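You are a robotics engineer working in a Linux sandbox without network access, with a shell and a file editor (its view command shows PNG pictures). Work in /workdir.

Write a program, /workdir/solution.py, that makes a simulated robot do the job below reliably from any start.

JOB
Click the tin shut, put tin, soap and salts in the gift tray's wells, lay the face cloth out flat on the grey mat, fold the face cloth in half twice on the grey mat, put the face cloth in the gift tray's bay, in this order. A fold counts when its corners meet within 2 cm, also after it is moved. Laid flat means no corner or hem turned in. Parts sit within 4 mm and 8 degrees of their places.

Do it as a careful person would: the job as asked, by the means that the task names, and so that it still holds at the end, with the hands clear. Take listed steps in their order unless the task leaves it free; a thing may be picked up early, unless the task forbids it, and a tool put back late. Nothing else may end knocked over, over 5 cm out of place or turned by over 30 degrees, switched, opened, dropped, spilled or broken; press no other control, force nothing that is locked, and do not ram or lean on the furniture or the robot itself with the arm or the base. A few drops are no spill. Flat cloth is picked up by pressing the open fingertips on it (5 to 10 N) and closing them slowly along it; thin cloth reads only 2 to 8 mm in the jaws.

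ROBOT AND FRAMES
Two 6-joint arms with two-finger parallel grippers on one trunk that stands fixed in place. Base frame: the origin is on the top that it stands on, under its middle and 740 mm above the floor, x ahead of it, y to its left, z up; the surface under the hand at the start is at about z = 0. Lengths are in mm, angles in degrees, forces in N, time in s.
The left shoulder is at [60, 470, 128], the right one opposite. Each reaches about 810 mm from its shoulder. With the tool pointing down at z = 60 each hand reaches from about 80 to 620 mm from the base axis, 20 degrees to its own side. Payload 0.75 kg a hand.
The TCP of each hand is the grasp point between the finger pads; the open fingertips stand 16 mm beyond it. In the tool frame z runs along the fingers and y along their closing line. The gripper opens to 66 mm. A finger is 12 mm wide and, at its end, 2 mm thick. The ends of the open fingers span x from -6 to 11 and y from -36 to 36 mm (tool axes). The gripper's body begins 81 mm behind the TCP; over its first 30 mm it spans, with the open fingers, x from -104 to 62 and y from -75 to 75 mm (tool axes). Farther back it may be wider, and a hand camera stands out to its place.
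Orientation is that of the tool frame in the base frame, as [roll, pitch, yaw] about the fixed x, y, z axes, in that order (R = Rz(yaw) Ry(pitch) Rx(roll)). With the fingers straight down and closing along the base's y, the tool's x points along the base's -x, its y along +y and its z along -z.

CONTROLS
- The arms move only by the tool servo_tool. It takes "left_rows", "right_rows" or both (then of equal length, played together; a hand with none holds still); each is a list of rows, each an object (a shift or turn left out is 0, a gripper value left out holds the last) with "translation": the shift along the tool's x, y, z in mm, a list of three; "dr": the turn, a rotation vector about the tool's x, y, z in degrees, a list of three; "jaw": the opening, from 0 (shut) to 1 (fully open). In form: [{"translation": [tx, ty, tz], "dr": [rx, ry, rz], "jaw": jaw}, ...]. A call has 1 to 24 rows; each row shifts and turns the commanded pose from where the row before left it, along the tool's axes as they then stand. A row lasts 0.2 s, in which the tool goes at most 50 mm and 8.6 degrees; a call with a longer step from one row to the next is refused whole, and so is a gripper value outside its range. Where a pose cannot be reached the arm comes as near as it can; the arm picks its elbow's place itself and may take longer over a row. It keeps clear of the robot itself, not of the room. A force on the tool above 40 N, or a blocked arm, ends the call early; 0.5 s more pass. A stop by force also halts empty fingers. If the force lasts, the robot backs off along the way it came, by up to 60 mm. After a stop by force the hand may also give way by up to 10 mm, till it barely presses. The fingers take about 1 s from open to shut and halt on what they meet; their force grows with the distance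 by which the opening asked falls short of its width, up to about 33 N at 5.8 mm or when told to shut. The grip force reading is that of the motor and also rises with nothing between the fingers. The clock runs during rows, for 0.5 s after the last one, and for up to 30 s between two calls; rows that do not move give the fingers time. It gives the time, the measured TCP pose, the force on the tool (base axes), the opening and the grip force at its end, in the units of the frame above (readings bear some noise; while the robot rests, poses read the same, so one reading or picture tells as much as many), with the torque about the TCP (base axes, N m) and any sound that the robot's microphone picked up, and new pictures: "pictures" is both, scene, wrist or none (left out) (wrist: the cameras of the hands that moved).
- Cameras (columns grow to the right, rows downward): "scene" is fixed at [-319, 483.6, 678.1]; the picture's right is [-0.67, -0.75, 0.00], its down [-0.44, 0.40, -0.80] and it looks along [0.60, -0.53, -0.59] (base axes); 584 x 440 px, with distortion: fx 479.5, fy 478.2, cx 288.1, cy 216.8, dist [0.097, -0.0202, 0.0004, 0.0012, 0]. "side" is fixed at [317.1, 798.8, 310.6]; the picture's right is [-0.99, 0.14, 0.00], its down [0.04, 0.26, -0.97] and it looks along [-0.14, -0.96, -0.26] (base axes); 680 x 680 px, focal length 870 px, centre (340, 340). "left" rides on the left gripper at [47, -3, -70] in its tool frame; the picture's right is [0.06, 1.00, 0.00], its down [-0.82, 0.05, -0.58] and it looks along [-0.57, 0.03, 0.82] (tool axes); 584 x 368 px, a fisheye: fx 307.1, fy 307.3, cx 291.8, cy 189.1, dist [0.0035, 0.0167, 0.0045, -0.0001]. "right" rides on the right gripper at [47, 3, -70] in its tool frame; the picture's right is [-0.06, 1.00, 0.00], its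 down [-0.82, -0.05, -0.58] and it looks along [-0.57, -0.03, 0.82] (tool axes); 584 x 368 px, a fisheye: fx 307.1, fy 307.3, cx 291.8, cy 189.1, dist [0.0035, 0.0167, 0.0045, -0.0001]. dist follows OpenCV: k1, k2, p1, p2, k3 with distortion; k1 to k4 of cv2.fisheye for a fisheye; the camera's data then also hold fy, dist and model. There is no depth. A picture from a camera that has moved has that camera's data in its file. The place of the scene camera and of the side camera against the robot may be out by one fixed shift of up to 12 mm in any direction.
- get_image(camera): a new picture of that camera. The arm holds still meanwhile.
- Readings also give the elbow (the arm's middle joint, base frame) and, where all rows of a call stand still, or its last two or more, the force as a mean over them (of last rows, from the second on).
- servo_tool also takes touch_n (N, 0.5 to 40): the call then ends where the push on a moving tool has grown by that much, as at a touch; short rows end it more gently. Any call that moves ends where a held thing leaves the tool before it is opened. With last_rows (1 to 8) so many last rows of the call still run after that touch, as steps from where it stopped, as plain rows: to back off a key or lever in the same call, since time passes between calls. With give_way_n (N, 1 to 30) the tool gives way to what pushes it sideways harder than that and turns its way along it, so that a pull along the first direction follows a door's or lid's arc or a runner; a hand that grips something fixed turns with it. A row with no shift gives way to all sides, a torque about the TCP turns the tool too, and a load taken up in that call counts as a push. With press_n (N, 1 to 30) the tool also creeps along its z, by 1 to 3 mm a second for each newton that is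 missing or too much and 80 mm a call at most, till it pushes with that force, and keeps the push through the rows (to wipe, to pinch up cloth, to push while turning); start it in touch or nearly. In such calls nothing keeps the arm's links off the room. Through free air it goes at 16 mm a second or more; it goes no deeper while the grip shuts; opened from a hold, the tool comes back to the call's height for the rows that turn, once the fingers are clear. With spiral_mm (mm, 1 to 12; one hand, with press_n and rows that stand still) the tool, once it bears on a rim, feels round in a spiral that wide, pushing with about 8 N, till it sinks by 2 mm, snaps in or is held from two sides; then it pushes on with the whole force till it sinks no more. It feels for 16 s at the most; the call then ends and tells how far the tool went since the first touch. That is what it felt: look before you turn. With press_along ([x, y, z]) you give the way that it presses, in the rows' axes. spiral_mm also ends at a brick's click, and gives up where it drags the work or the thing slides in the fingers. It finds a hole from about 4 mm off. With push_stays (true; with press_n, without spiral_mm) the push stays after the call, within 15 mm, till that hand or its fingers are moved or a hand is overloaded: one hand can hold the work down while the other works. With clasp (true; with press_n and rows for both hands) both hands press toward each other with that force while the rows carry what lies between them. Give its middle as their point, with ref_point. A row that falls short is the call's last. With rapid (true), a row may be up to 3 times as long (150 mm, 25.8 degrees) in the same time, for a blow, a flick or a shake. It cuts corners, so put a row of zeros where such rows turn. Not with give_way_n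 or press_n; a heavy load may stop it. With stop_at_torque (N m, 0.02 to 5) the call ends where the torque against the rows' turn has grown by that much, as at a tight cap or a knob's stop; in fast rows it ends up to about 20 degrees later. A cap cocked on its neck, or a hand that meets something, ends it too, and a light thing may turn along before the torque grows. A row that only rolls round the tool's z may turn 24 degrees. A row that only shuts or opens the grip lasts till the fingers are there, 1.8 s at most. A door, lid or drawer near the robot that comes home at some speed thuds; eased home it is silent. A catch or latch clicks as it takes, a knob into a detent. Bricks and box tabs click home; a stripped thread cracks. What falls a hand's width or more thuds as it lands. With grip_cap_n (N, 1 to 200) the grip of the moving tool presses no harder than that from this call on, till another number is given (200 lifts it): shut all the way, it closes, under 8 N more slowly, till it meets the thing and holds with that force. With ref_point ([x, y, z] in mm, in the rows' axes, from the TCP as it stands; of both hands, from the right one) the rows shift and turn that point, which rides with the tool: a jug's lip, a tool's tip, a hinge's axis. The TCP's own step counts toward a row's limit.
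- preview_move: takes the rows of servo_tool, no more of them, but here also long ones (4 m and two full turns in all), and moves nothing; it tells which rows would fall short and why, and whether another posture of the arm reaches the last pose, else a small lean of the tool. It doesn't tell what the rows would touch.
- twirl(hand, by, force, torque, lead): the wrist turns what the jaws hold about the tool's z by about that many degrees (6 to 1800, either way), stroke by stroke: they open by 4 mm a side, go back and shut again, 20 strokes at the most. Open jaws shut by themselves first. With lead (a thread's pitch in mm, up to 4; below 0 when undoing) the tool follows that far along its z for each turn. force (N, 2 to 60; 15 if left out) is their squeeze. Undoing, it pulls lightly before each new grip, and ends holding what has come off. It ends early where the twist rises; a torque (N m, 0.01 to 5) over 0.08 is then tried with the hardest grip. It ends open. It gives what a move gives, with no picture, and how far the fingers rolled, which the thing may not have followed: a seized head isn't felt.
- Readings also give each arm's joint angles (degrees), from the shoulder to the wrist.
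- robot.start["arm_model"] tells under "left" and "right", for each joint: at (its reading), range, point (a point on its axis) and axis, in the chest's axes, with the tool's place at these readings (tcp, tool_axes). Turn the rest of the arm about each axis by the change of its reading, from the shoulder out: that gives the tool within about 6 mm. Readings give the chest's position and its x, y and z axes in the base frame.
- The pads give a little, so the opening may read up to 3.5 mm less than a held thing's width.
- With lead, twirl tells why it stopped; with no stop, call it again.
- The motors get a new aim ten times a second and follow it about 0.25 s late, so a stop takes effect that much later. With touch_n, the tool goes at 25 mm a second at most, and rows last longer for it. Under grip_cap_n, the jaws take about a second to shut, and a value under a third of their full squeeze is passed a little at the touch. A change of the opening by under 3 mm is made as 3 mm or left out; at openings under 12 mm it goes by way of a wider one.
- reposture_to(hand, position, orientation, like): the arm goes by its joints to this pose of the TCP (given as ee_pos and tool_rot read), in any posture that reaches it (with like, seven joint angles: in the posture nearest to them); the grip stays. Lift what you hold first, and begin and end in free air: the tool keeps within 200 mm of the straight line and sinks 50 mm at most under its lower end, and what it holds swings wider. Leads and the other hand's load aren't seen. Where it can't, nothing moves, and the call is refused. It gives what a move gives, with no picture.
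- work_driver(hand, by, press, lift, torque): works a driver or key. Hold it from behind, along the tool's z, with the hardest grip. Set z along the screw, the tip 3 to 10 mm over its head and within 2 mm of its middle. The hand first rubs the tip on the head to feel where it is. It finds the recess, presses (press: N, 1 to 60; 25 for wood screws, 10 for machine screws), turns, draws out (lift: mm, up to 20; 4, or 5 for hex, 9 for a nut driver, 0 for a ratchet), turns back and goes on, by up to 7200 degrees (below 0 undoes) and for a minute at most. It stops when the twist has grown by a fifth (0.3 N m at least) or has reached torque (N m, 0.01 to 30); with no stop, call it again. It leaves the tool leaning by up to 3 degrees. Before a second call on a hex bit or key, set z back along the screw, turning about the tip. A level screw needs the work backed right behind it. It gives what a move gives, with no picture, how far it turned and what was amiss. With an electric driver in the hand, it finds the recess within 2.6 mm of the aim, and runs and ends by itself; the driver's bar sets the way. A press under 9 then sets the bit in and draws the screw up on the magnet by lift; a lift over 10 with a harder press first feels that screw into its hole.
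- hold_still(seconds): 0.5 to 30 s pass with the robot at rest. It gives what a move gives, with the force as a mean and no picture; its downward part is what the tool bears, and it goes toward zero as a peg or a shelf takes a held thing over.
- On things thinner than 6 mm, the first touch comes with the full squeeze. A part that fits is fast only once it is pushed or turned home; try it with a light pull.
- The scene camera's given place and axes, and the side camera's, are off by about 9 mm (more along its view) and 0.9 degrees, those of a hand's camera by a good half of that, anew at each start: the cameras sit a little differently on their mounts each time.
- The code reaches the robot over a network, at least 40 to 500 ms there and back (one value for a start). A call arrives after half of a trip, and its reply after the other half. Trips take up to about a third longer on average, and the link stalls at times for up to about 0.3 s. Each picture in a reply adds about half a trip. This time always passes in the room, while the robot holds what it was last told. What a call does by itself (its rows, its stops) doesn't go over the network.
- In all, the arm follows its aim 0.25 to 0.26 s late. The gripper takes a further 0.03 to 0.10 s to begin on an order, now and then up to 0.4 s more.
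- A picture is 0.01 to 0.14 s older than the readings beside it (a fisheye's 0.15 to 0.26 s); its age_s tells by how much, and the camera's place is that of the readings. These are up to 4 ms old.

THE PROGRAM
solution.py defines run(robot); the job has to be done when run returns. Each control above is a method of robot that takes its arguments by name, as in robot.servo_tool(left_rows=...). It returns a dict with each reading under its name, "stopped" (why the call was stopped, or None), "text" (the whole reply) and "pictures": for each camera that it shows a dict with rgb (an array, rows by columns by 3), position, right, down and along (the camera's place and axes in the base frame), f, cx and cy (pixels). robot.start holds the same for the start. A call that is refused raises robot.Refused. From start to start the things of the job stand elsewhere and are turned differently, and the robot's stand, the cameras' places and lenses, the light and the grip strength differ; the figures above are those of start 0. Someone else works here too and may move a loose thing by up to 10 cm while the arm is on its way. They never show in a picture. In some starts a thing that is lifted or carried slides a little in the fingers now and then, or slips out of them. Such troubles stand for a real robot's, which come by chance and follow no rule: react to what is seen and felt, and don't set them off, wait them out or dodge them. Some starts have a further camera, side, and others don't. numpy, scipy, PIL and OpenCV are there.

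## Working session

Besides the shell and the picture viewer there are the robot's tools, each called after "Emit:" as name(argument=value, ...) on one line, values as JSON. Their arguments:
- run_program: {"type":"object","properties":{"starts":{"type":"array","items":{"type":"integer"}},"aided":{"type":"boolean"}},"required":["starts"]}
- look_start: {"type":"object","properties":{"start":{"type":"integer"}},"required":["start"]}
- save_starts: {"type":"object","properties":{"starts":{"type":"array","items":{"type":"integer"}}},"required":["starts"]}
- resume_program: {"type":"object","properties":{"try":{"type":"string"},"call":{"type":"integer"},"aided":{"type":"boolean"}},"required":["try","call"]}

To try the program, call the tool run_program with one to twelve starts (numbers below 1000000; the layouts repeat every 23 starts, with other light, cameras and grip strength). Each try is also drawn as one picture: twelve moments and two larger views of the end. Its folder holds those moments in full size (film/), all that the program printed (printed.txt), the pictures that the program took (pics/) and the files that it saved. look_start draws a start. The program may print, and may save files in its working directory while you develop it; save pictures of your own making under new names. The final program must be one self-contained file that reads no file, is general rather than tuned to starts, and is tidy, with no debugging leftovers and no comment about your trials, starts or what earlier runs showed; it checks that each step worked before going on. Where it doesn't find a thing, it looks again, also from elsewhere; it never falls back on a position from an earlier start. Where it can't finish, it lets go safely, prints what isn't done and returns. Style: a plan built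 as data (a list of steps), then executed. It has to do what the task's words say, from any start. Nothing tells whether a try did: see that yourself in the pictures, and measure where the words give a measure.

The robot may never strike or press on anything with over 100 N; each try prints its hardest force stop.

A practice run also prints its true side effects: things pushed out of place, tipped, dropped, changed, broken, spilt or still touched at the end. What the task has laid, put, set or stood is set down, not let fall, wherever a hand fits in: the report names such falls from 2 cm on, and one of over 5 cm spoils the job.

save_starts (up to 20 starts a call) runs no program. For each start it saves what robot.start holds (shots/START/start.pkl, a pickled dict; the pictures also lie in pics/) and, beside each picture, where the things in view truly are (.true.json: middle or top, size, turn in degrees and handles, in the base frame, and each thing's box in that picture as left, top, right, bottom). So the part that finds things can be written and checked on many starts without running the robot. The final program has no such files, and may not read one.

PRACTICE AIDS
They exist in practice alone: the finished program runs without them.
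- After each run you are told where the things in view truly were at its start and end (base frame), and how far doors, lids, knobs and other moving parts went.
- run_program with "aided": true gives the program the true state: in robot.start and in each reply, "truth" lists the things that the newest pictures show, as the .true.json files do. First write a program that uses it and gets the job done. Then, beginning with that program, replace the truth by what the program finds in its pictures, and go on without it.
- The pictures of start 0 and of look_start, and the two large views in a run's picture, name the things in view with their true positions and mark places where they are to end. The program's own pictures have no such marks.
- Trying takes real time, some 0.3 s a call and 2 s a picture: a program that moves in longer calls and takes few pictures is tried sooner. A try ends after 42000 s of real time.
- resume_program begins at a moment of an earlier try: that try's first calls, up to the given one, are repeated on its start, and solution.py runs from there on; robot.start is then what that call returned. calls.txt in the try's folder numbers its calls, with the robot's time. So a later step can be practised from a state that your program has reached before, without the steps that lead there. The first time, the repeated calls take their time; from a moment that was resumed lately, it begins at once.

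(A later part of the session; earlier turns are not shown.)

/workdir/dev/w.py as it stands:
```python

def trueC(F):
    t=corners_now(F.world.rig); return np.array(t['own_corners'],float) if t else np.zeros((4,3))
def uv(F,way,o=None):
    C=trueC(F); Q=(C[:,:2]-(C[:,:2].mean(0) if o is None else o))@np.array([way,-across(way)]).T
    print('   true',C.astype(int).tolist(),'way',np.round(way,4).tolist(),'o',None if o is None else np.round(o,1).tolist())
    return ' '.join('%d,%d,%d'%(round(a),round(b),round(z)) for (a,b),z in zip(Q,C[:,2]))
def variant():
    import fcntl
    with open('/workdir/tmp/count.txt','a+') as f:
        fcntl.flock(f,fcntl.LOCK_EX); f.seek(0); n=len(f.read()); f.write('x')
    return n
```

```bash
cd /workdir; ls; ls src; wc -l src/*; cat dev/final.sh; cat dev/pbuild.sh; cat dev/x39.sh; cat dev/e39.py
```

```text
dev
pics
runs
shots
sim
solution.py
src
start0
tmp
a_base.py
b_rig.py
c_edges.py
d_world.py
e_cloth_view.py
f_parts_view.py
g_packer.py
h_hands.py
i_folder.py
z_plan.py
   298 src/a_base.py
    95 src/b_rig.py
   229 src/c_edges.py
   252 src/d_world.py
   196 src/e_cloth_view.py
   149 src/f_parts_view.py
   395 src/g_packer.py
   310 src/h_hands.py
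   335 src/i_folder.py
    61 src/z_plan.py
  2320 total
#!/bin/bash
# the self-contained program: no DEBUG lines, no wrapper
cd /workdir
cat src/[a-z]_*.py | grep -v '# DEBUG$' | sed 's/print("! /print("/' > solution.py
python3 -c "import ast;ast.parse(open('solution.py').read())" && wc -l solution.py && grep -n 'print(' solution.py
#!/bin/bash
# aided build that only listens to the truth (no extra calls): same timing as the final program
cd /workdir; : > tmp/count.txt; dev/build.sh dev/tell.py dev/passive.py dev/w.py dev/snap.py src/z_plan.py dev/e28.py "$@"
cd /workdir; : > tmp/count.txt; dev/build.sh dev/tell.py dev/passive.py dev/w.py dev/snap.py dev/e39.py tmp/var.py

def rel(F,way):
    C=trueC(F); B=C[:,:2]@np.array([way,-across(way)]).T; return B-B[1:3].mean(0)
def report(F,tag,way,Q):
    F.world.rig.robot.get_image(camera='scene'); d=rel(F,way)-Q
    print('! %s d0%s d12%s d3%s'%(tag,d[0].round(),(d[1]-d[2]).round(),d[3].round()),tell(F,way))
def scoop_pose(arm,lower,z,u,lean,gap,flip):
    c,s=math.cos(math.radians(lean)),math.sin(math.radians(lean)); p=lower+u*(gap/2+2)*c
    return stance(p,z+(gap/2+2)*s,arm.facing(p,bearing(u)+90+flip),u*lean)
def scoop(F,lean=55,depth=40,speed=60,force=3,gap=50,to=(270,-200),press=True,lay=True,aside=0):
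    H,W,arm=F.hands,F.world,F.left; rig=W.rig; sq=F.view.sheet; way=across(sq.ahead)
    rig.robot.get_image(camera='scene'); Q=rel(F,way); print('! before',tell(F,way))
    if to is not None:
        shift=np.array(to)-sq.corners[2]; start=sq.middle+unit(shift)*25
        H.slide({F.right:(start,start+shift)},height=33); F.find(sq.middle+shift,3*LAYER,0.65); sq=F.view.sheet; way=across(sq.ahead)
        report(F,'slid %d'%bearing(sq.ahead),way,Q); Q=rel(F,way)
    W.park(F.right); C=trueC(F); u=unit(sq.middle-sq.corners[2]); K=np.array([way,-across(way)]); c=C[:,:2]@K.T
    corner=np.array([c[:,0].max(),c[:,1].min()])@K; print('! corner',corner.round(),(sq.corners[2]-corner).round()); corner=corner+across(u)*aside
    for flip in (180,0):
        a,b=(scoop_pose(arm,corner+u*k,0,u,lean,gap,flip) for k in (-15,depth))
        if all(H.fits(arm,p,10) for p in (a,b,shifted(a,up=50))): break
    else: raise Trouble('no fit %s'%[(arm.reaches(p),round(W.headroom(p))) for p in (a,b)])
    print('! pose',a.round(),arm.posture(a)[0].round())
    W.travel(arm,shifted(a,up=50),jaw=gap,rest=0,height=150); rig.lower(arm,a,(12,3),rest=0)
    n=max(2,round((depth+15)/(speed*.2)))
    if press: rig.play({arm:[None]*5+[shifted(a+(b-a)*(k+1)/n,up=3) for k in range(n)]+[shifted(b,up=3)]},press_n=force,press_along=(-tool_frame(a)[2,:3]).tolist(),pictures='both')
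    else: rig.go(arm,shifted(a,up=-force),rest=1); rig.go(arm,shifted(b,up=-force),speed=speed,pictures='both')
    rig.robot.get_image(camera='side') if 'side' in rig.robot.start['pictures'] else 0
    print('! in',(arm.pose()-b).round(),'moved',(trueC(F)-C).round().astype(int).tolist())
    rig.stay([arm],4,jaw=0,pictures='both'); print('! took',arm.gap,(trueC(F)-C).round().astype(int).tolist(),tell(F,way))
    if not lay: return
    up=stance(arm.goal[:2],0,b[3],u*13); lift=[shifted(up,u*r,z)+np.r_[0,0,0,0,u*(lean-13)*k] for r,z,k in ((5,60,.85),(20,110,.5),(30,165,.15),(30,212,0))]
    H.carry({arm:[H.reach(arm,p) for p in lift]},90,pictures='both'); print('! hang',arm.gap,tell(F,way))
    end=shifted(up,-u*60+[-40,40],13)
    H.carry({arm:[H.reach(arm,shifted(end,u*r,z)) for r,z in F.LAYING]},90,pictures='both'); print('! laid',arm.gap,tell(F,way))
    rig.stay([arm],5,jaw=FULL_GAP); H.rise([arm]); F.find(end[:2]+u*70,3*LAYER,0.65); report(F,'free',across(F.view.sheet.ahead),Q)
def run(robot):
    key,v=TODO[variant()]; print('! V',key,v); F=restore(robot,*key,'10')
    try: scoop(F,**v)
    except Trouble as e: print('! trouble',e)
ECHO=1100
```

```bash
cd /workdir; cat src/a_base.py src/b_rig.py
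```

```text
"""Pack the gift tray: shut the tin, fill the wells, then lay out, fold and pack the face cloth.

Both arms are first calibrated on the tray and the mat, as their own cameras see them. The left hand
handles the small parts. The cloth is rubbed flat, folded by turning its hems over, and carried by its
four corners.
"""

import copy
import math
from collections import namedtuple
from functools import partial
from itertools import islice, product

import cv2
import numpy as np
from scipy import ndimage
from scipy.optimize import least_squares
from scipy.spatial.transform import Rotation


class Trouble(Exception):
    """A step that could not be done."""


class DeadEnd(Trouble):
    """A trouble that another try would not mend."""


# ---------------------------------------------------------------- geometry

def turn(vector):
    """Rotation matrix of a rotation vector in degrees."""
    return cv2.Rodrigues(np.radians(np.asarray(vector, float)))[0]


def turn_of(matrix):
    return np.degrees(Rotation.from_matrix(matrix).as_rotvec())


def frame(position, rotation=None):
    matrix = np.eye(4)
    matrix[:3, 3] = position
    if rotation is not None:
        matrix[:3, :3] = rotation
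    return matrix


def flat_frame(x, y, yaw, z=0.0):
    return frame([x, y, z], turn([0, 0, yaw]))


def nudge(step):
    """The frame of a shift and a rotation vector, six numbers."""
    return frame(step[:3], turn(step[3:]))


def inverse(matrix):
    return frame(-matrix[:3, :3].T @ matrix[:3, 3], matrix[:3, :3].T)


def carry(matrix, points):
    return np.asarray(points, float) @ matrix[:3, :3].T + matrix[:3, 3]


def raised(points, z):
    points = np.asarray(points, float)[..., :2]
    return np.concatenate([points, np.full(points.shape[:-1] + (1,), float(z))], -1)


def norm(vector):
    return np.linalg.norm(vector, axis=-1)


def unit(vector):
    vector = np.asarray(vector, float)
    return vector / (norm(vector)[..., None] + 1e-12)


def bearing(vector):
    return math.degrees(math.atan2(vector[1], vector[0]))


def heading(angle):
    return np.array([math.cos(math.radians(angle)), math.sin(math.radians(angle))])


def across(vector):
    """The vector turned left by a right angle."""
    vector = np.asarray(vector, float)
    return np.stack([-vector[..., 1], vector[..., 0]], -1)


def wrap(angle, period=360.0):
    return (angle + period / 2) % period - period / 2


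def distance_to_leg(point, start, end):
    way = end - start
    return norm(start + way * np.clip((point - start) @ way / (way @ way + 1e-9), 0, 1) - point)


def outside_box(points, centre, size):
    """How far points lie outside a box; below 0 inside it."""
    return (np.abs(points[..., :2] - np.asarray(centre)) - np.asarray(size) / 2).max(-1)


# ---------------------------------------------------------------- cameras

class Camera:
    """A picture with its lens; `place` takes camera axes to the base frame."""

    def __init__(self, picture):
        axes = np.array([picture["right"], picture["down"], picture["along"]], float).T
        self.rgb = np.asarray(picture["rgb"])
        self.place = frame(picture["position"], Rotation.from_matrix(axes).as_matrix())
        self.focal = np.array([picture["f"], picture.get("fy", picture["f"])], float)
        self.centre = np.array([picture["cx"], picture["cy"]], float)
        self.dist = np.array(picture.get("dist", np.zeros(5)), float)
        self.fisheye = picture.get("model") == "fisheye"

    def _stretch(self, angle):
        k, square = self.dist, angle * angle
        return 1 + square * (k[0] + square * (k[1] + square * (k[2] + square * k[3])))

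    def project(self, local):
        """Pixels of points given in camera axes."""
        if self.fisheye:
            radius = np.hypot(local[..., 0], local[..., 1]) + 1e-9
            angle = np.arctan2(radius, local[..., 2])
            flat = local[..., :2] * (angle * self._stretch(angle) / radius)[..., None]
        else:
            k, depth = self.dist, np.maximum(local[..., 2], 1e-3)
            x, y = local[..., 0] / depth, local[..., 1] / depth
            square = np.minimum(x * x + y * y, 2.0)
            gain = 1 + square * (k[0] + square * (k[1] + square * k[4]))
            flat = np.stack([x * gain + 2 * k[2] * x * y + k[3] * (square + 2 * x * x),
                             y * gain + k[2] * (square + 2 * y * y) + 2 * k[3] * x * y], -1)
        return flat * self.focal + self.centre

    def pixels(self, points):
        return self.project(carry(inverse(self.place), points))

    def rays(self, pixels):
        """Unit rays of pixels, in camera axes."""
        pixels = np.asarray(pixels, float)
        flat = (pixels - self.centre) / self.focal
        if self.fisheye:
            radius = norm(flat) + 1e-9
            angle = radius
            for _ in range(8):
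                angle = radius / self._stretch(angle)
            return np.concatenate([flat * (np.sin(angle) / radius)[..., None], np.cos(angle)[..., None]], -1)
        rays = raised(flat, 1)
        for _ in range(6):
            rays[..., :2] += (pixels - self.project(rays)) / self.focal
        return unit(rays)

    def on_plane(self, pixels, z):
        """Where the pixels' rays meet the level plane at height z."""
        rays = self.rays(pixels) @ self.place[:3, :3].T
        return self.place[:3, 3] + rays * ((z - self.place[2, 3]) / np.minimum(rays[..., 2], -1e-3))[..., None]


# ---------------------------------------------------------------- arms

DOWN = np.diag([-1.0, 1.0, -1.0])
TIP = np.array([3.5, 0.0, 15.5])
FULL_GAP = 66.0
JOINTS = [0, 1, 3, 4, 5, 6]
JOINT_LAG = np.array([0.1, 0.52, 0.35, 0.07, 0.1, 0.06])


def stance(point, z, yaw, lean=(0.0, 0.0)):
    """A hand's pose: the point between the fingertips, the way its camera faces, and
    the level vector (degrees) by which the fingers point away from straight down."""
    return np.array([point[0], point[1], z, yaw, lean[0], lean[1]], float)


def tool_frame(pose):
    rotation = turn([pose[5], -pose[4], 0]) @ turn([0, 0, pose[3]]) @ DOWN
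    return frame(pose[:3] - rotation @ TIP, rotation)


def stance_of(tool, near):
    """The pose of a tool frame, with the equivalent of its yaw that is nearest to `near`."""
    fingers = tool[:3, 2]
    lean = unit(fingers[:2]) * math.degrees(math.atan2(norm(fingers[:2]), -fingers[2]))
    upright = turn([lean[1], -lean[0], 0]).T @ tool[:3, :3]
    tip = carry(tool, TIP)
    return stance(tip, tip[2], near + wrap(bearing(-upright[:, 0]) - near), lean)


def swung(pose, lean):
    """The pose with the fingers swung about their tips by a further lean."""
    rotation = turn([lean[1], -lean[0], 0]) @ tool_frame(pose)[:3, :3]
    return stance_of(frame(pose[:3] - rotation @ TIP, rotation), pose[3])


def shifted(pose, shift=(0.0, 0.0), up=0.0):
    return pose + np.array([shift[0], shift[1], up, 0, 0, 0])


class Arm:
    """One arm's kinematics, its readings and the joint offsets found by calibration."""

    def __init__(self, side, start):
        model = start["arm_model"][side]
        chest = frame(start["chest position"], np.array(start["chest axes"], float).T)
        self.side = side
        self.zero = np.array(model["at"], float)[JOINTS]
        self.limits = np.array(model["range"], float)[JOINTS]
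        self.points = carry(chest, np.array(model["point"])[JOINTS])
        self.axes = unit(np.array(model["axis"], float)[JOINTS]) @ chest[:3, :3].T
        self.home = chest @ frame(model["tcp"], Rotation.from_matrix(np.array(model["tool_axes"]).T).as_matrix())
        self.base = self.points[0, :2]
        upper, fore = self.points[2] - self.points[1], self.points[4] - self.points[2]
        self.span = norm(upper) + norm(fore)
        straight = self.zero[2] - math.degrees(math.atan2(np.cross(upper, fore) @ self.axes[2], upper @ fore))
        self.limits[2, 0] = max(self.limits[2, 0], straight + 6)  # the elbow keeps to one side of straight
        self.hand_length = norm(self.home[:3, 3] - self.points[4])
        self.offsets = np.zeros(6)
        self.update(start)
        self.given_mount = inverse(self.read) @ Camera(start["pictures"][side]).place
        self.mount = self.given_mount
        self.goal = self.pose()
        self.aimed, self.drift = self.joints, np.zeros(6)

    def update(self, reply):
        side = self.side
        rotation = Rotation.from_euler("xyz", reply[side + "_tool_rot"], degrees=True).as_matrix()
        self.read = frame(reply[side + "_ee_pos"], rotation)
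        self.joints = np.array(reply[side + "_joint angles"], float)[JOINTS]
        self.force = np.array(reply[side + "_ft_force"], float)
        self.gap = float(reply[side + "_finger_gap"])
        self.grip = float(reply[side + "_grasp_force"])

    def chain(self, joints):
        """The tool's frame and each joint's axis and point at these joint angles."""
        moved, axes, points = np.eye(4), [], []
        for axis, point, angle in zip(self.axes, self.points, joints - self.zero):
            axes.append(moved[:3, :3] @ axis)
            points.append(carry(moved, point))
            rotation = turn(axis * angle)
            moved = moved @ frame(point - rotation @ point, rotation)
        return moved @ self.home, np.array(axes), np.array(points)

    def tool(self, joints):
        return self.chain(joints)[0]

    def solve(self, target, joints):
        """Joint angles for a tool frame, starting from `joints`, and the miss in mm."""
        for _ in range(40):
            now, axes, points = self.chain(joints)
            miss = np.r_[target[:3, 3] - now[:3, 3], 200 * np.radians(turn_of(target[:3, :3] @ now[:3, :3].T))]
            if norm(miss) < 0.02:
                break
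            slope = np.r_[np.cross(axes, now[:3, 3] - points).T, 200 * axes.T]
            step = np.degrees(np.linalg.solve(slope.T @ slope + 25 * np.eye(6), slope.T @ miss))
            joints = np.clip(joints + step * min(1.0, 20 / np.abs(step).max()), *self.limits.T)
        return joints, norm(miss)

    def correction(self, joints, offsets=None):
        """Takes a frame on the hand from where it is read to where it truly is."""
        offsets = self.offsets if offsets is None else offsets
        return self.tool(joints + offsets) @ inverse(self.tool(joints))

    def true_tool(self):
        return self.correction(self.joints) @ self.read

    def outward(self, point):
        """Bearing of a point from the arm's base."""
        return bearing(np.asarray(point[:2]) - self.base)

    def facing(self, point, yaw, period=360.0):
        """The equivalent of `yaw` that turns the wrist least at that point."""
        ahead = self.outward(point)
        return ahead + wrap(yaw - ahead, period)

    def pose(self):
        tool = self.true_tool()
        return stance_of(tool, self.outward(carry(tool, TIP)))

    def posture(self, pose):
        """Joint angles for a pose, elbow up and wrist unflipped, and the miss in mm."""
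        joints = np.array([self.zero[0], 0.0, 90.0, 0.0, 90.0, self.zero[5]])
        swing = self.outward(pose) - self.outward(self.home[:3, 3])
        joints[0] += swing * self.axes[0, 2]
        joints[5] += (pose[3] - swing - bearing(-self.home[:3, 0])) * self.axes[5, 2]
        return self.solve(tool_frame(pose), np.clip(joints, *self.limits.T))

    def reaches(self, pose):
        """Whether the pose is within reach, with room at the joints' ends."""
        wrist = carry(tool_frame(pose), [0, 0, -self.hand_length])
        if norm(wrist - self.points[1]) > self.span - 12 or abs(pose[3] - self.outward(pose)) > 175:
            return False
        joints, miss = self.posture(pose)
        room = np.minimum(joints - self.limits[:, 0], self.limits[:, 1] - joints)
        return bool(miss < 0.5 and room.min() > 6 and joints[4] > 12)


# ---------------------------------------------------------------- motion

class Rig:
    """Both arms, moved along paths of true poses."""

    def __init__(self, robot):
        self.robot = robot
        self.left, self.right = Arm("left", robot.start), Arm("right", robot.start)
        self.reply = robot.start
        self.snaps = 0

    def call(self, name, **arguments):
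        self.reply = getattr(self.robot, name)(**arguments)
        for arm in (self.left, self.right):
            arm.update(self.reply)
        self.snaps += any("snap" in line or "click" in line
                          for line in self.reply["text"].splitlines() if line.startswith("heard"))
        return self.reply

    def move(self, paths, speed=160.0, rest=1, jaw=None, **options):
        """Play `paths` (arm: list of poses, of equal length) together; True if not stopped."""
        tracks = {arm: [] for arm in paths}
        last = {arm: arm.goal for arm in paths}
        for poses in zip(*paths.values()):
            steps = [pose - last[arm] for arm, pose in zip(paths, poses)]
            count = max(1, *(math.ceil(max(norm(step[:3]) / (0.2 * speed), norm(step[3:]) / 7.0) - 1e-6)
                             for step in steps))
            for arm, step in zip(paths, steps):
                tracks[arm] += [last[arm] + step * (k + 1) / count for k in range(count)]
                last[arm] = tracks[arm][-1]
        return self.play({arm: track + track[-1:] * rest for arm, track in tracks.items()}, jaw, **options)

    def go(self, arm, *poses, **options):
        return self.move({arm: poses}, **options)

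    def lower(self, arm, pose, heights, **options):
        """Come down on a pose by steps; each step mends what the joints' friction left of the last."""
        return all(self.go(arm, shifted(pose, up=height), speed=60, **options) for height in heights)

    def unlock(self, arm, pose):
        """Bring an arm whose elbow is nearly straight to a pose by its joints; rows would stall there."""
        if arm.joints[2] < arm.limits[2, 0] + 12:
            tool, like = tool_frame(pose), np.zeros(7)
            like[JOINTS] = arm.posture(pose)[0]
            self.call("reposture_to", hand=arm.side, position=tool[:3, 3].tolist(), like=like.tolist(),
                      orientation=Rotation.from_matrix(tool[:3, :3]).as_euler("xyz", degrees=True).tolist())
            arm.goal, arm.aimed = arm.pose(), arm.joints

    def stay(self, arms, count=1, jaw=None, **options):
        """Rows that stand still: to work the jaws, to press, or for a picture."""
        return self.play({arm: [None] * count for arm in arms}, jaw, **options)

    def play(self, tracks, jaw=None, pictures=None, **options):
        length = len(next(iter(tracks.values())))
        for first in range(0, length, 24):
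            arguments = dict(options)
            if pictures and first + 24 >= length:
                arguments["pictures"] = pictures
            for arm, track in tracks.items():
                gaps = jaw.get(arm) if isinstance(jaw, dict) else jaw
                gaps = list(gaps) if np.ndim(gaps) else [gaps]
                gaps = (gaps + gaps[-1:] * length)[first:first + 24]
                arguments[arm.side + "_rows"] = self.rows(arm, track[first:first + 24], gaps)
            reply = self.call("servo_tool", **arguments)
            stopped = reply["stopped"] or ("out of reach" in reply["text"]
                                           and any(norm((arm.pose() - arm.goal)[:3]) > 15 for arm in tracks))
            if stopped or "press_n" in options:
                for arm in tracks:
                    arm.goal = arm.pose()
            if stopped:
                return False
        return True

    @staticmethod
    def rows(arm, track, gaps):
        """Rows that take the arm through true poses (None stands still), leading each joint by its lag."""
        joints, _ = arm.solve(arm.read, arm.joints)
        joints = joints - 0.4 * np.clip(joints - arm.aimed, -0.2, 0.2)
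        rows, command = [], arm.tool(joints + arm.drift * JOINT_LAG)
        for pose, gap in zip(track, gaps):
            shift = spin = np.zeros(3)
            if pose is not None:
                wanted = arm.solve(tool_frame(pose), joints + arm.offsets)[0] - arm.offsets
                arm.drift = np.clip(arm.drift + (wanted - joints) / 0.12, -1, 1)
                joints, arm.aimed, arm.goal = wanted, wanted, pose
                step = inverse(command) @ arm.tool(joints + arm.drift * JOINT_LAG)
                shift, spin = (part * min(1.0, most / (norm(part) + 1e-9))
                               for part, most in ((step[:3, 3], 49.5), (turn_of(step[:3, :3]), 8.5)))
                command = command @ nudge(np.r_[shift, spin])
            rows.append({"translation": shift.tolist(), "dr": spin.tolist()})
            if gap is not None:
                rows[-1]["jaw"] = float(np.clip(gap / FULL_GAP, 0, 1))
        return rows
```

```bash
cd /workdir; cat src/i_folder.py src/z_plan.py
```

```text
# ---------------------------------------------------------------- laying out, folding and packing the cloth

class Folder:
    """The steps with the face cloth."""

    SKEW, OVER_RIGHT, OVER_LEFT, ASIDE = 7.2, 5.5, -2.5, -2.2
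    NEAR_X, LEFT_Y = 150.0, -44.0
    BITE, PRESS = 19, 13
    LIFTING = ((2, 40), (0, 97), (-20, 159), (-45, 212))
    LAYING = ((133, 204), (133, 146), (119, 115), (80, 75), (40, 35), (14, 9), (0, 0))
    TURNING_OUT = [[(28, 112, 33), (80, 68, 34), (128, 26, 44)]]
    SMOOTHING = [[(85, 85, 27), (22, 22, 24)], [(85, 85, 25.5), (22, 22, 22.5)]]

    def __init__(self, world, packer):
        self.world, self.packer, self.hands = world, packer, Hands(world)
        self.left, self.right = world.arms
        self.goal = self.view = None
        self.folds = 0

    # ------------------------------------------------------------ room on the mat

    def tray_edge(self):
        """How far to the right the tray reaches."""
        return carry(self.world.tray, raised(box_corners((0, 0), TRAY_SIZE), 0))[:, 1].min()

    def make_room(self):
        """Choose the cloth's place on the mat, clear of the mast's foot, and slide the tray off it if need be."""
        mat, slack = self.world.mat[:2, 3], (np.array(MAT_SIZE) - CLOTH_SIDE) / 2 - 14
        beside = self.tray_edge() - CLOTH_SIDE / 2 - 18
        self.goal = np.clip([215, beside if -186 < beside < -150 else -150], mat - slack, mat + slack)
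        if norm(self.goal + [-CLOTH_SIDE / 2, CLOTH_SIDE / 2]) < 55:
            self.goal[1] = mat[1] - slack[1]
        lack = self.goal[1] - beside
        if lack > 3:
            self.packer.slide_tray(self.world.tray[:2, 3] + [0, lack + 25])

    # ------------------------------------------------------------ seeing

    def find(self, point=None, height=CLOTH_HEIGHT, scale=1.0, first=None):
        """Look at the cloth where it is expected, else all over the table."""
        spots = [(self.right, self.goal + offset) for offset in ([80, -280], [0, 0], [220, -100], [120, -450])]
        spots += [(self.left, self.world.tray[:2, 3]), (self.left, np.array([400.0, 150.0]))]
        for arm, spot in ([] if point is None else [(first or self.right, point)]) + spots:
            self.view = self.hands.view(arm, spot, height, scale)
            if self.view is not None:
                return self.view
            scale = 1.0
        raise Trouble("the face cloth could not be found")

    def lies_flat(self):
        sheet = self.view.sheet
        print("!  sheet %.2f" % (self.view.area / CLOTH_SIDE ** 2), sheet.sides.round(), "%.1f" % sheet.misfit, self.view.whole, tell(self))  # DEBUG
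        return self.view.open.mean() > 0.93 and sheet.misfit < 13 and np.abs(sheet.sides - CLOTH_SIDE).max() < 12

    def lies_as_strip(self):
        strip = self.view.sheet
        print("!  strip", strip.sides.round(), "%.1f" % strip.misfit)  # DEBUG
        return strip.misfit < 24 and 115 < strip.size[0] < 165 and 260 < strip.size[1] < 310

    def lies_as_square(self):
        square = self.view.sheet
        print("!  square", square.sides.round(), "%.1f" % square.misfit)  # DEBUG
        return square.misfit < 28 and 110 < square.size.min() and square.size.max() < 170

    def lies_in_bay(self):
        outline = carry(inverse(self.world.tray), raised(self.view.outline, 0))
        return np.percentile(outside_box(outline, BAY_CENTRE, BAY_SIZE), 95) < 6

    def next_action(self):
        """Look at the cloth afresh and tell which action its state calls for."""
        self.find(None if self.view is None else self.view.middle, LAYER * 2 ** self.folds - 3)
        if self.folds == 2 and self.lies_in_bay():
            return self.packer.put_tray_back
        if outside_box(carry(inverse(self.world.tray), raised(self.view.middle, 0)), (0, 0), TRAY_SIZE) < 0:
            raise Trouble("the face cloth lies across the gift tray")
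        if self.folds and self.lies_as_square():
            self.folds = 2
            return self.pack
        if self.folds and self.lies_as_strip():
            return self.fold_twice
        return self.lay_flat

    def clean_corners(self):
        corners = [corner for corner in self.view.corners() if corner.flaw < 6]
        print("   corners", [(c.point.round(), round(c.inward), round(float(c.flaw), 1)) for c in corners])  # DEBUG
        return corners

    def left_reaches(self, corner):
        return self.hands.leaned(self.left, stance(corner.inside(24), 0, -90), most=30) is not None

    def overhang(self, sheet):
        return outside_box(carry(inverse(self.world.mat), raised(sheet.corners, 0)), (0, 0), MAT_SIZE).max()

    # ------------------------------------------------------------ laying out

    def draw_out(self):
        """Draw the heap by its best corner to the far left of the mat."""
        end = np.array([425.0, min(max(self.goal[1] + 115, -25), self.tray_edge() - 30)])
        corners = self.clean_corners()
        if corners:
            start = min(corners, key=lambda corner: corner.flaw + norm(corner.point - end) / 40).inside(22)
        else:
            start = self.view.front(unit(end - self.view.middle), 18)
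        self.hands.slide({self.right: (start, end)})
        self.find(end + unit(start - end) * 150)

    def swing_round(self):
        """Draw the corner that is to lie near and left toward its place, which frees the corner next to it."""
        end = np.array([190.0, self.goal[1] + 115])
        start = min(self.clean_corners(), key=lambda corner: norm(corner.point - end)).inside(22)
        print("!  swing", start.round(), end.round())  # DEBUG
        self.hands.slide({self.right: (start, end)})
        self.find(self.goal + [60, -20])

    def near_hem(self):
        """Two neighbouring corners, left and right, by which both hands can draw the cloth to its place."""
        pairs = [(a, b) for a, b in product(self.clean_corners(), repeat=2)
                 if 200 < norm(a.point - b.point) < 295 and 62 < bearing(a.point - b.point) < 150
                 and (self.view.middle - a.point) @ across(b.point - a.point) > 0 and self.left_reaches(a)]
        return min(pairs, default=None,
                   key=lambda pair: pair[0].flaw + pair[1].flaw + abs(bearing(pair[0].point - pair[1].point) - 90) / 3)

    def spread(self, hem):
        """Draw the hem taut and square to the mat, then toward the robot."""
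        starts = [corner.inside(24) for corner in hem]
        ends = np.array([102.0, self.goal[1]]) + [[0, 133], [0, -128]]
        x = max(min(start[0] for start in starts) - 10, ends[0][0])
        self.hands.slide({arm: (start, np.array([x, end[1]]), end)
                          for arm, start, end in zip((self.left, self.right), starts, ends)})
        self.find(self.goal)

    def free_run(self, start, way, most):
        """How far a fingertip can draw the cloth that way before it nears the tray, the robot or the table's ends."""
        for length in range(0, int(most), 5):
            point = start + way * (length + 5)
            if (point[0] > 530 and way[0] > 0 or point[0] < (110 if point[1] > -130 else 40) and way[0] < 0
                    or point[1] > self.tray_edge() - 28 and way[1] > 0 or point[1] < -490 and way[1] < 0
                    or not 175 < norm(point - self.right.base) < 660):
                return length
        return most

    def draw(self, way, length):
        start = self.view.front(way, 18)
        shift = way * self.free_run(start, way, length)
        print("!  draw", start.round(), shift.round())  # DEBUG
        self.hands.slide({self.right: (start, start + shift)})
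        self.find(self.view.middle + shift)

    def move_by(self, shift):
        """Draw the flat cloth by a shift, or by as much of it as there is room for."""
        def gain(way):
            wanted = max(shift @ way, 0)
            return wanted ** 2 - (wanted - min(self.free_run(self.view.front(way, 18), way, wanted), wanted)) ** 2

        way = max((heading(bearing(shift) + more) for more in sorted(range(-60, 61, 15), key=abs)), key=gain)
        self.draw(way, shift @ way + 8)

    def unroll(self):
        """Draw the cloth away from what is turned under, which rolls out behind it."""
        square = self.view.full_square()
        rim = np.vstack([line_edge(a, b, 10)[:, :2] for a, b in zip(square, np.roll(square, -1, 0))] + [square])
        lack = np.maximum(outside_polygon(rim, self.view.outline), 0.1)
        way = -unit(lack ** 2 @ (rim - square.mean(0)))
        length = 2 * lack.max() + 90
        short = length - self.free_run(self.view.front(way, 18), way, length)
        if short > 30:
            self.draw(-way, short)
        self.draw(way, length)

    def lay_flat(self):
        self.folds = 0
        self.find()
        for share in (0.8, 0.45, 0.45, 0.35):
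            if self.view.area > share * CLOTH_SIDE ** 2:
                return self.smooth()
            self.draw_out()
        raise DeadEnd("the face cloth would not open")

    def smooth(self):
        spread, areas = False, []
        for attempt in range(8):
            areas.append(self.view.area / CLOTH_SIDE ** 2)
            if attempt >= 4 and areas[-1] < min(areas[-4] + 0.04, 0.7):
                raise DeadEnd("the face cloth would not open")
            if self.lies_flat():
                sheet = self.view.sheet
                shift, askew = self.goal - sheet.middle, abs(bearing(sheet.ahead))
                print("!  place", shift.round(), round(askew), round(self.overhang(sheet)))  # DEBUG
                if askew < 11 and np.all(np.abs(shift) < [32, 22]) and self.overhang(sheet) < 3 * attempt + 2:
                    return
                if askew < 7:
                    self.move_by(shift)
                elif shift[0] < -45 and self.left_reaches(sheet.corner(2)):
                    self.spread((sheet.corner(2), sheet.corner(3)))
                else:
                    self.move_by(shift + [90, 0])
            elif self.near_hem() and not spread:
                self.spread(self.near_hem())
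                spread = True
            elif attempt == 0 and self.clean_corners():
                self.swing_round()
            else:
                self.unroll()
        raise Trouble("the face cloth would not lie flat")

    # ------------------------------------------------------------ folding

    def fold_once(self):
        """Turn the far hem over toward the robot, askew by what the second fold will take back."""
        sheet = self.view.sheet
        far_right, far_left, near_left, near_right = sheet.corners
        side = unit(near_left - near_right)
        way, twist = across(side), math.degrees((self.OVER_LEFT - self.OVER_RIGHT) / CLOTH_SIDE)
        draw, leftward = self.NEAR_X - min(near_left[0], near_right[0]) - Hem.DRAG, sheet.middle[1] + 146
        bias = side * (self.SKEW + 0.025 * leftward) - way * (0.06 * leftward + 0.035 * (draw - 36))
        hems = [Hem(arm, corners, lying, 25, 1, bias + way * over, twist) for arm, corners, lying, over in (
            (self.left, (far_left, far_right), (near_left, near_right), self.OVER_LEFT),
            (self.right, (far_right, far_left), (near_right, near_left), self.OVER_RIGHT))]
        self.hands.turn_over(hems, draw)
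        self.folds = 1
        self.find(hems[0].lying - side * 140 - way * 70, 2 * LAYER - 3, 0.8)
        if not self.lies_as_strip():
            raise Trouble("the first fold's corners do not meet")

    def line_up(self):
        """Draw the strip to the right, where the hand that folds it has room to lean clear of the mast and the tray."""
        strip = self.view.sheet
        left_y = max(self.LEFT_Y, self.world.mat[1, 3] - MAT_SIZE[1] / 2 + 205)
        shift = np.array([0, left_y - strip.corners[1:3, 1].mean()])
        if shift[1] < -16:
            start = self.view.front(unit(shift), 30)
            self.hands.slide({self.right: (start, start + shift)}, height=2 * LAYER + 3)
            self.find(strip.middle + shift, 2 * LAYER - 3, 0.8)
            print("!  lined", shift.round(), (self.view.middle - strip.middle).round(), tell(self))  # DEBUG
            if not self.lies_as_strip():
                raise Trouble("the first fold has come apart")

    def fold_twice(self):
        """Turn the strip's right end over onto its left end, so that the first fold comes to lie on itself."""
        self.line_up()
        strip = self.view.sheet
        far_right, far_left, near_left, near_right = strip.corners
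        aside = self.ASIDE + np.clip(strip.sides[1] - strip.sides[3], -8, 8)
        hem = Hem(self.right, (near_right, far_right), (near_left, far_left), 50, 2, strip.ahead * aside,
                  length=strip.size[1])
        self.hands.turn_over([hem], min(near_left[1] + 70 - self.tray_edge(), near_right[1] + 335, 50))
        self.folds = 2
        self.hands.wipe(hem)
        self.find(hem.lying + (hem.along - hem.way) * 70, 3 * LAYER, 0.65)
        if not self.lies_as_square():
            raise Trouble("the second fold's corners do not meet")

    def stroke_top(self, lines, lean=0):
        """Stroke the folded cloth along lines that are given from its open corner, and look at it again."""
        square, lines = self.view.sheet, np.array(lines)
        self.hands.stroke(self.right, np.dstack([square.from_open_corner(lines[..., :2]), lines[..., 2]]), lean)
        self.find(square.middle, 3 * LAYER, 0.65)
        if not self.lies_as_square():
            raise Trouble("the second fold has come apart")

    def neaten(self):
        """Turn out a corner that is rolled back, then stroke the top layer's slack toward the open corner."""
        for _ in range(3):
            if not self.view.dog_eared():
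                return self.stroke_top(self.SMOOTHING)
            self.stroke_top(self.TURNING_OUT, 25)
        raise Trouble("a corner of the face cloth stays rolled back")

    # ------------------------------------------------------------ packing

    def corner_grip(self, square):
        """A pose that pinches an open edge beside the four corners, and the way from there into the cloth."""
        corner, arm = square.corners[2], self.left
        legs = unit(square.corners[[1, 3]] - corner)
        for side, tilt, flip in product((1, 0), sorted(range(-28, 29, 4), key=abs), (0, 180)):
            along, inward = legs[side], legs[1 - side]
            point = corner + along * 31 + inward * self.BITE
            pose = swung(stance(point, 0, arm.facing(point, bearing(along) + flip), along * tilt), inward * 13)
            if all(self.hands.fits(arm, shifted(pose, up=up)) for up in (0, 60)):
                return pose, inward
        raise Trouble("the folded face cloth is out of reach")

    def way_into_bay(self, grip, diagonal, middle):
        """A path that lays the hanging cloth along a diagonal of the bay; `middle` is from the grip."""
        tray, choices = self.world.tray, []
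        for quarter in range(4):
            spin = bearing(tray[:, 0]) + 45 + 90 * quarter - bearing(diagonal)
            turned = turn([0, 0, spin])[:2, :2]
            point = carry(tray, raised(BAY_CENTRE, 0))[:2] - turned @ middle
            end = stance(point, BAY_FLOOR + 13, self.left.facing(point, grip[3] + spin), turned @ grip[4:])
            wished = [shifted(end, turned @ diagonal * run, rise) for run, rise in self.LAYING]
            path = [self.hands.leaned(self.left, pose, most=21) for pose in wished]
            if all(pose is not None for pose in path):
                choices.append((abs(end[3] - grip[3]) + 8 * norm(np.subtract(path, wished)[:, 4:]).max(), path))
        if not choices:
            raise Trouble("the bay is out of reach")
        return min(choices, key=lambda choice: choice[0])[1]

    def pack(self):
        """Take the folded cloth by its four corners, so that they stay together, and lay it in the bay."""
        hands, arm, square = self.hands, self.left, self.view.sheet
        self.packer.find_tray()
        corner, diagonal = square.corners[2], unit(square.middle - square.corners[2])
        grip, inward = self.corner_grip(square)
        path = self.way_into_bay(grip, diagonal, square.middle - grip[:2] - inward * 15)
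        self.world.park(self.right)
        self.world.travel(arm, shifted(grip, up=60), jaw=FULL_GAP, rest=2, pictures="wrist")
        seen = hands.close_view(arm, 2.5 * LAYER).corner_near(corner, unit(square.corners[[1, 3]] - corner) * 70)
        print("!  stack", grip.round(), None if seen is None else (seen - corner).round(1), uv(self, across(square.ahead), seen))  # DEBUG
        if seen is None:
            raise Trouble("the folded face cloth is not where it was")
        grip = shifted(grip, seen - corner)
        hands.pinch({arm: grip}, 4, 14, self.PRESS, FULL_GAP)
        print("!  took", arm.gap, (arm.pose() - grip)[:3].round(), tell(self))  # DEBUG
        hands.carry({arm: [hands.reach(arm, shifted(grip, diagonal * run, rise)) for run, rise in self.LIFTING]}, 90)
        print("!  hang", arm.gap, tell(self), path[0].round(), path[-1].round())  # DEBUG
        self.world.travel(arm, path[0], height=212, speed=120)
        hands.carry({arm: path[1:]}, 90)
        print("!  laid", arm.gap, tell(self))  # DEBUG
        hands.rig.stay([arm], 5, jaw=FULL_GAP)
        hands.rise([arm])
        T = turn([0, 0, path[-1][3] - grip[3]])[:2, :2]  # DEBUG
        print("!  free", tell(self, T @ across(square.ahead)))  # DEBUG
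        self.find(carry(self.world.tray, raised(BAY_CENTRE, 0))[:2], BAY_FLOOR + 3 * LAYER, 0.65, arm)
        print("!  bay", tell(self, T @ across(square.ahead)), (carry(inverse(self.world.tray), raised(self.view.middle, 0))[:2] - BAY_CENTRE).round())  # DEBUG
        if not self.lies_in_bay():
            raise Trouble("the face cloth does not lie in the bay")

    def inspect(self):
        if not self.lies_as_square():
            self.find(self.view.middle, BAY_FLOOR + 3 * LAYER, 0.8, self.left)
            if not self.lies_as_square():
                raise Trouble("the face cloth's corners have come apart")


# ---------------------------------------------------------------- the plan

Step = namedtuple("Step", "name action mend", defaults=[None])
MOST_MENDS = 4
UNREADABLE = (ValueError, ArithmeticError, IndexError, cv2.error)  # raised by a picture with too little in it


def plan(world):
    """The steps in their order. After a trouble, a step's `mend` tells which action to go on from."""
    packer = Packer(world)
    folder = Folder(world, packer)
    return [
        Step("find the gift tray and the grey mat", world.survey),
        Step("click the tin shut", packer.shut_tin),
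        Step("put the tin in its well", partial(packer.fill_well, SHUT_TIN)),
        Step("put the soap in its well", partial(packer.fill_well, SOAP)),
        Step("put the salts in their well", partial(packer.fill_well, SALTS)),
        Step("make room on the mat", folder.make_room),
        Step("lay the face cloth out flat", folder.lay_flat, folder.next_action),
        Step("fold the face cloth in half", folder.fold_once, folder.next_action),
        Step("fold the face cloth in half again", folder.fold_twice, folder.next_action),
        Step("smooth the folded face cloth", folder.neaten, folder.next_action),
        Step("put the face cloth in the bay", folder.pack, folder.next_action),
        Step("have the gift tray where it stood", packer.put_tray_back),
        Step("have the face cloth still folded", folder.inspect),
    ]


def clear_hands(world):
    """Set down whatever is held, let go, and take both hands up and away."""
    rig = world.rig
    for arm in world.arms:
        if arm.gap > 2 and arm.grip > 2:
            rig.go(arm, shifted(arm.goal, up=min(8 - arm.goal[2], 0)), touch_n=12)
            rig.stay([arm], 3, jaw=min(arm.gap + 30, FULL_GAP))
        if arm.goal[2] < 90:
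            rig.go(arm, world.within_reach(arm, shifted(arm.goal, up=95 - arm.goal[2])), speed=100)
    for arm in world.arms[::-1]:
        world.travel(arm, world.rest_pose(arm))


def run(robot):
    world = World(Rig(robot))
    steps = plan(world)
    index, mends, troubled = 0, 0, False
    while index < len(steps):
        try:
            if troubled:
                index = [step.action for step in steps].index(steps[index].mend())
            steps[index].action()
            index, troubled = index + 1, False
        except (Trouble, robot.Refused, *UNREADABLE) as trouble:
            print("! could not " + steps[index].name + ":", trouble)
            clear_hands(world)
            mends, troubled = mends + 1, True
            if steps[index].mend is None or mends > MOST_MENDS or isinstance(trouble, DeadEnd):
                print("! not done:", "; ".join(step.name for step in steps[index:]))
                return
    clear_hands(world)
```

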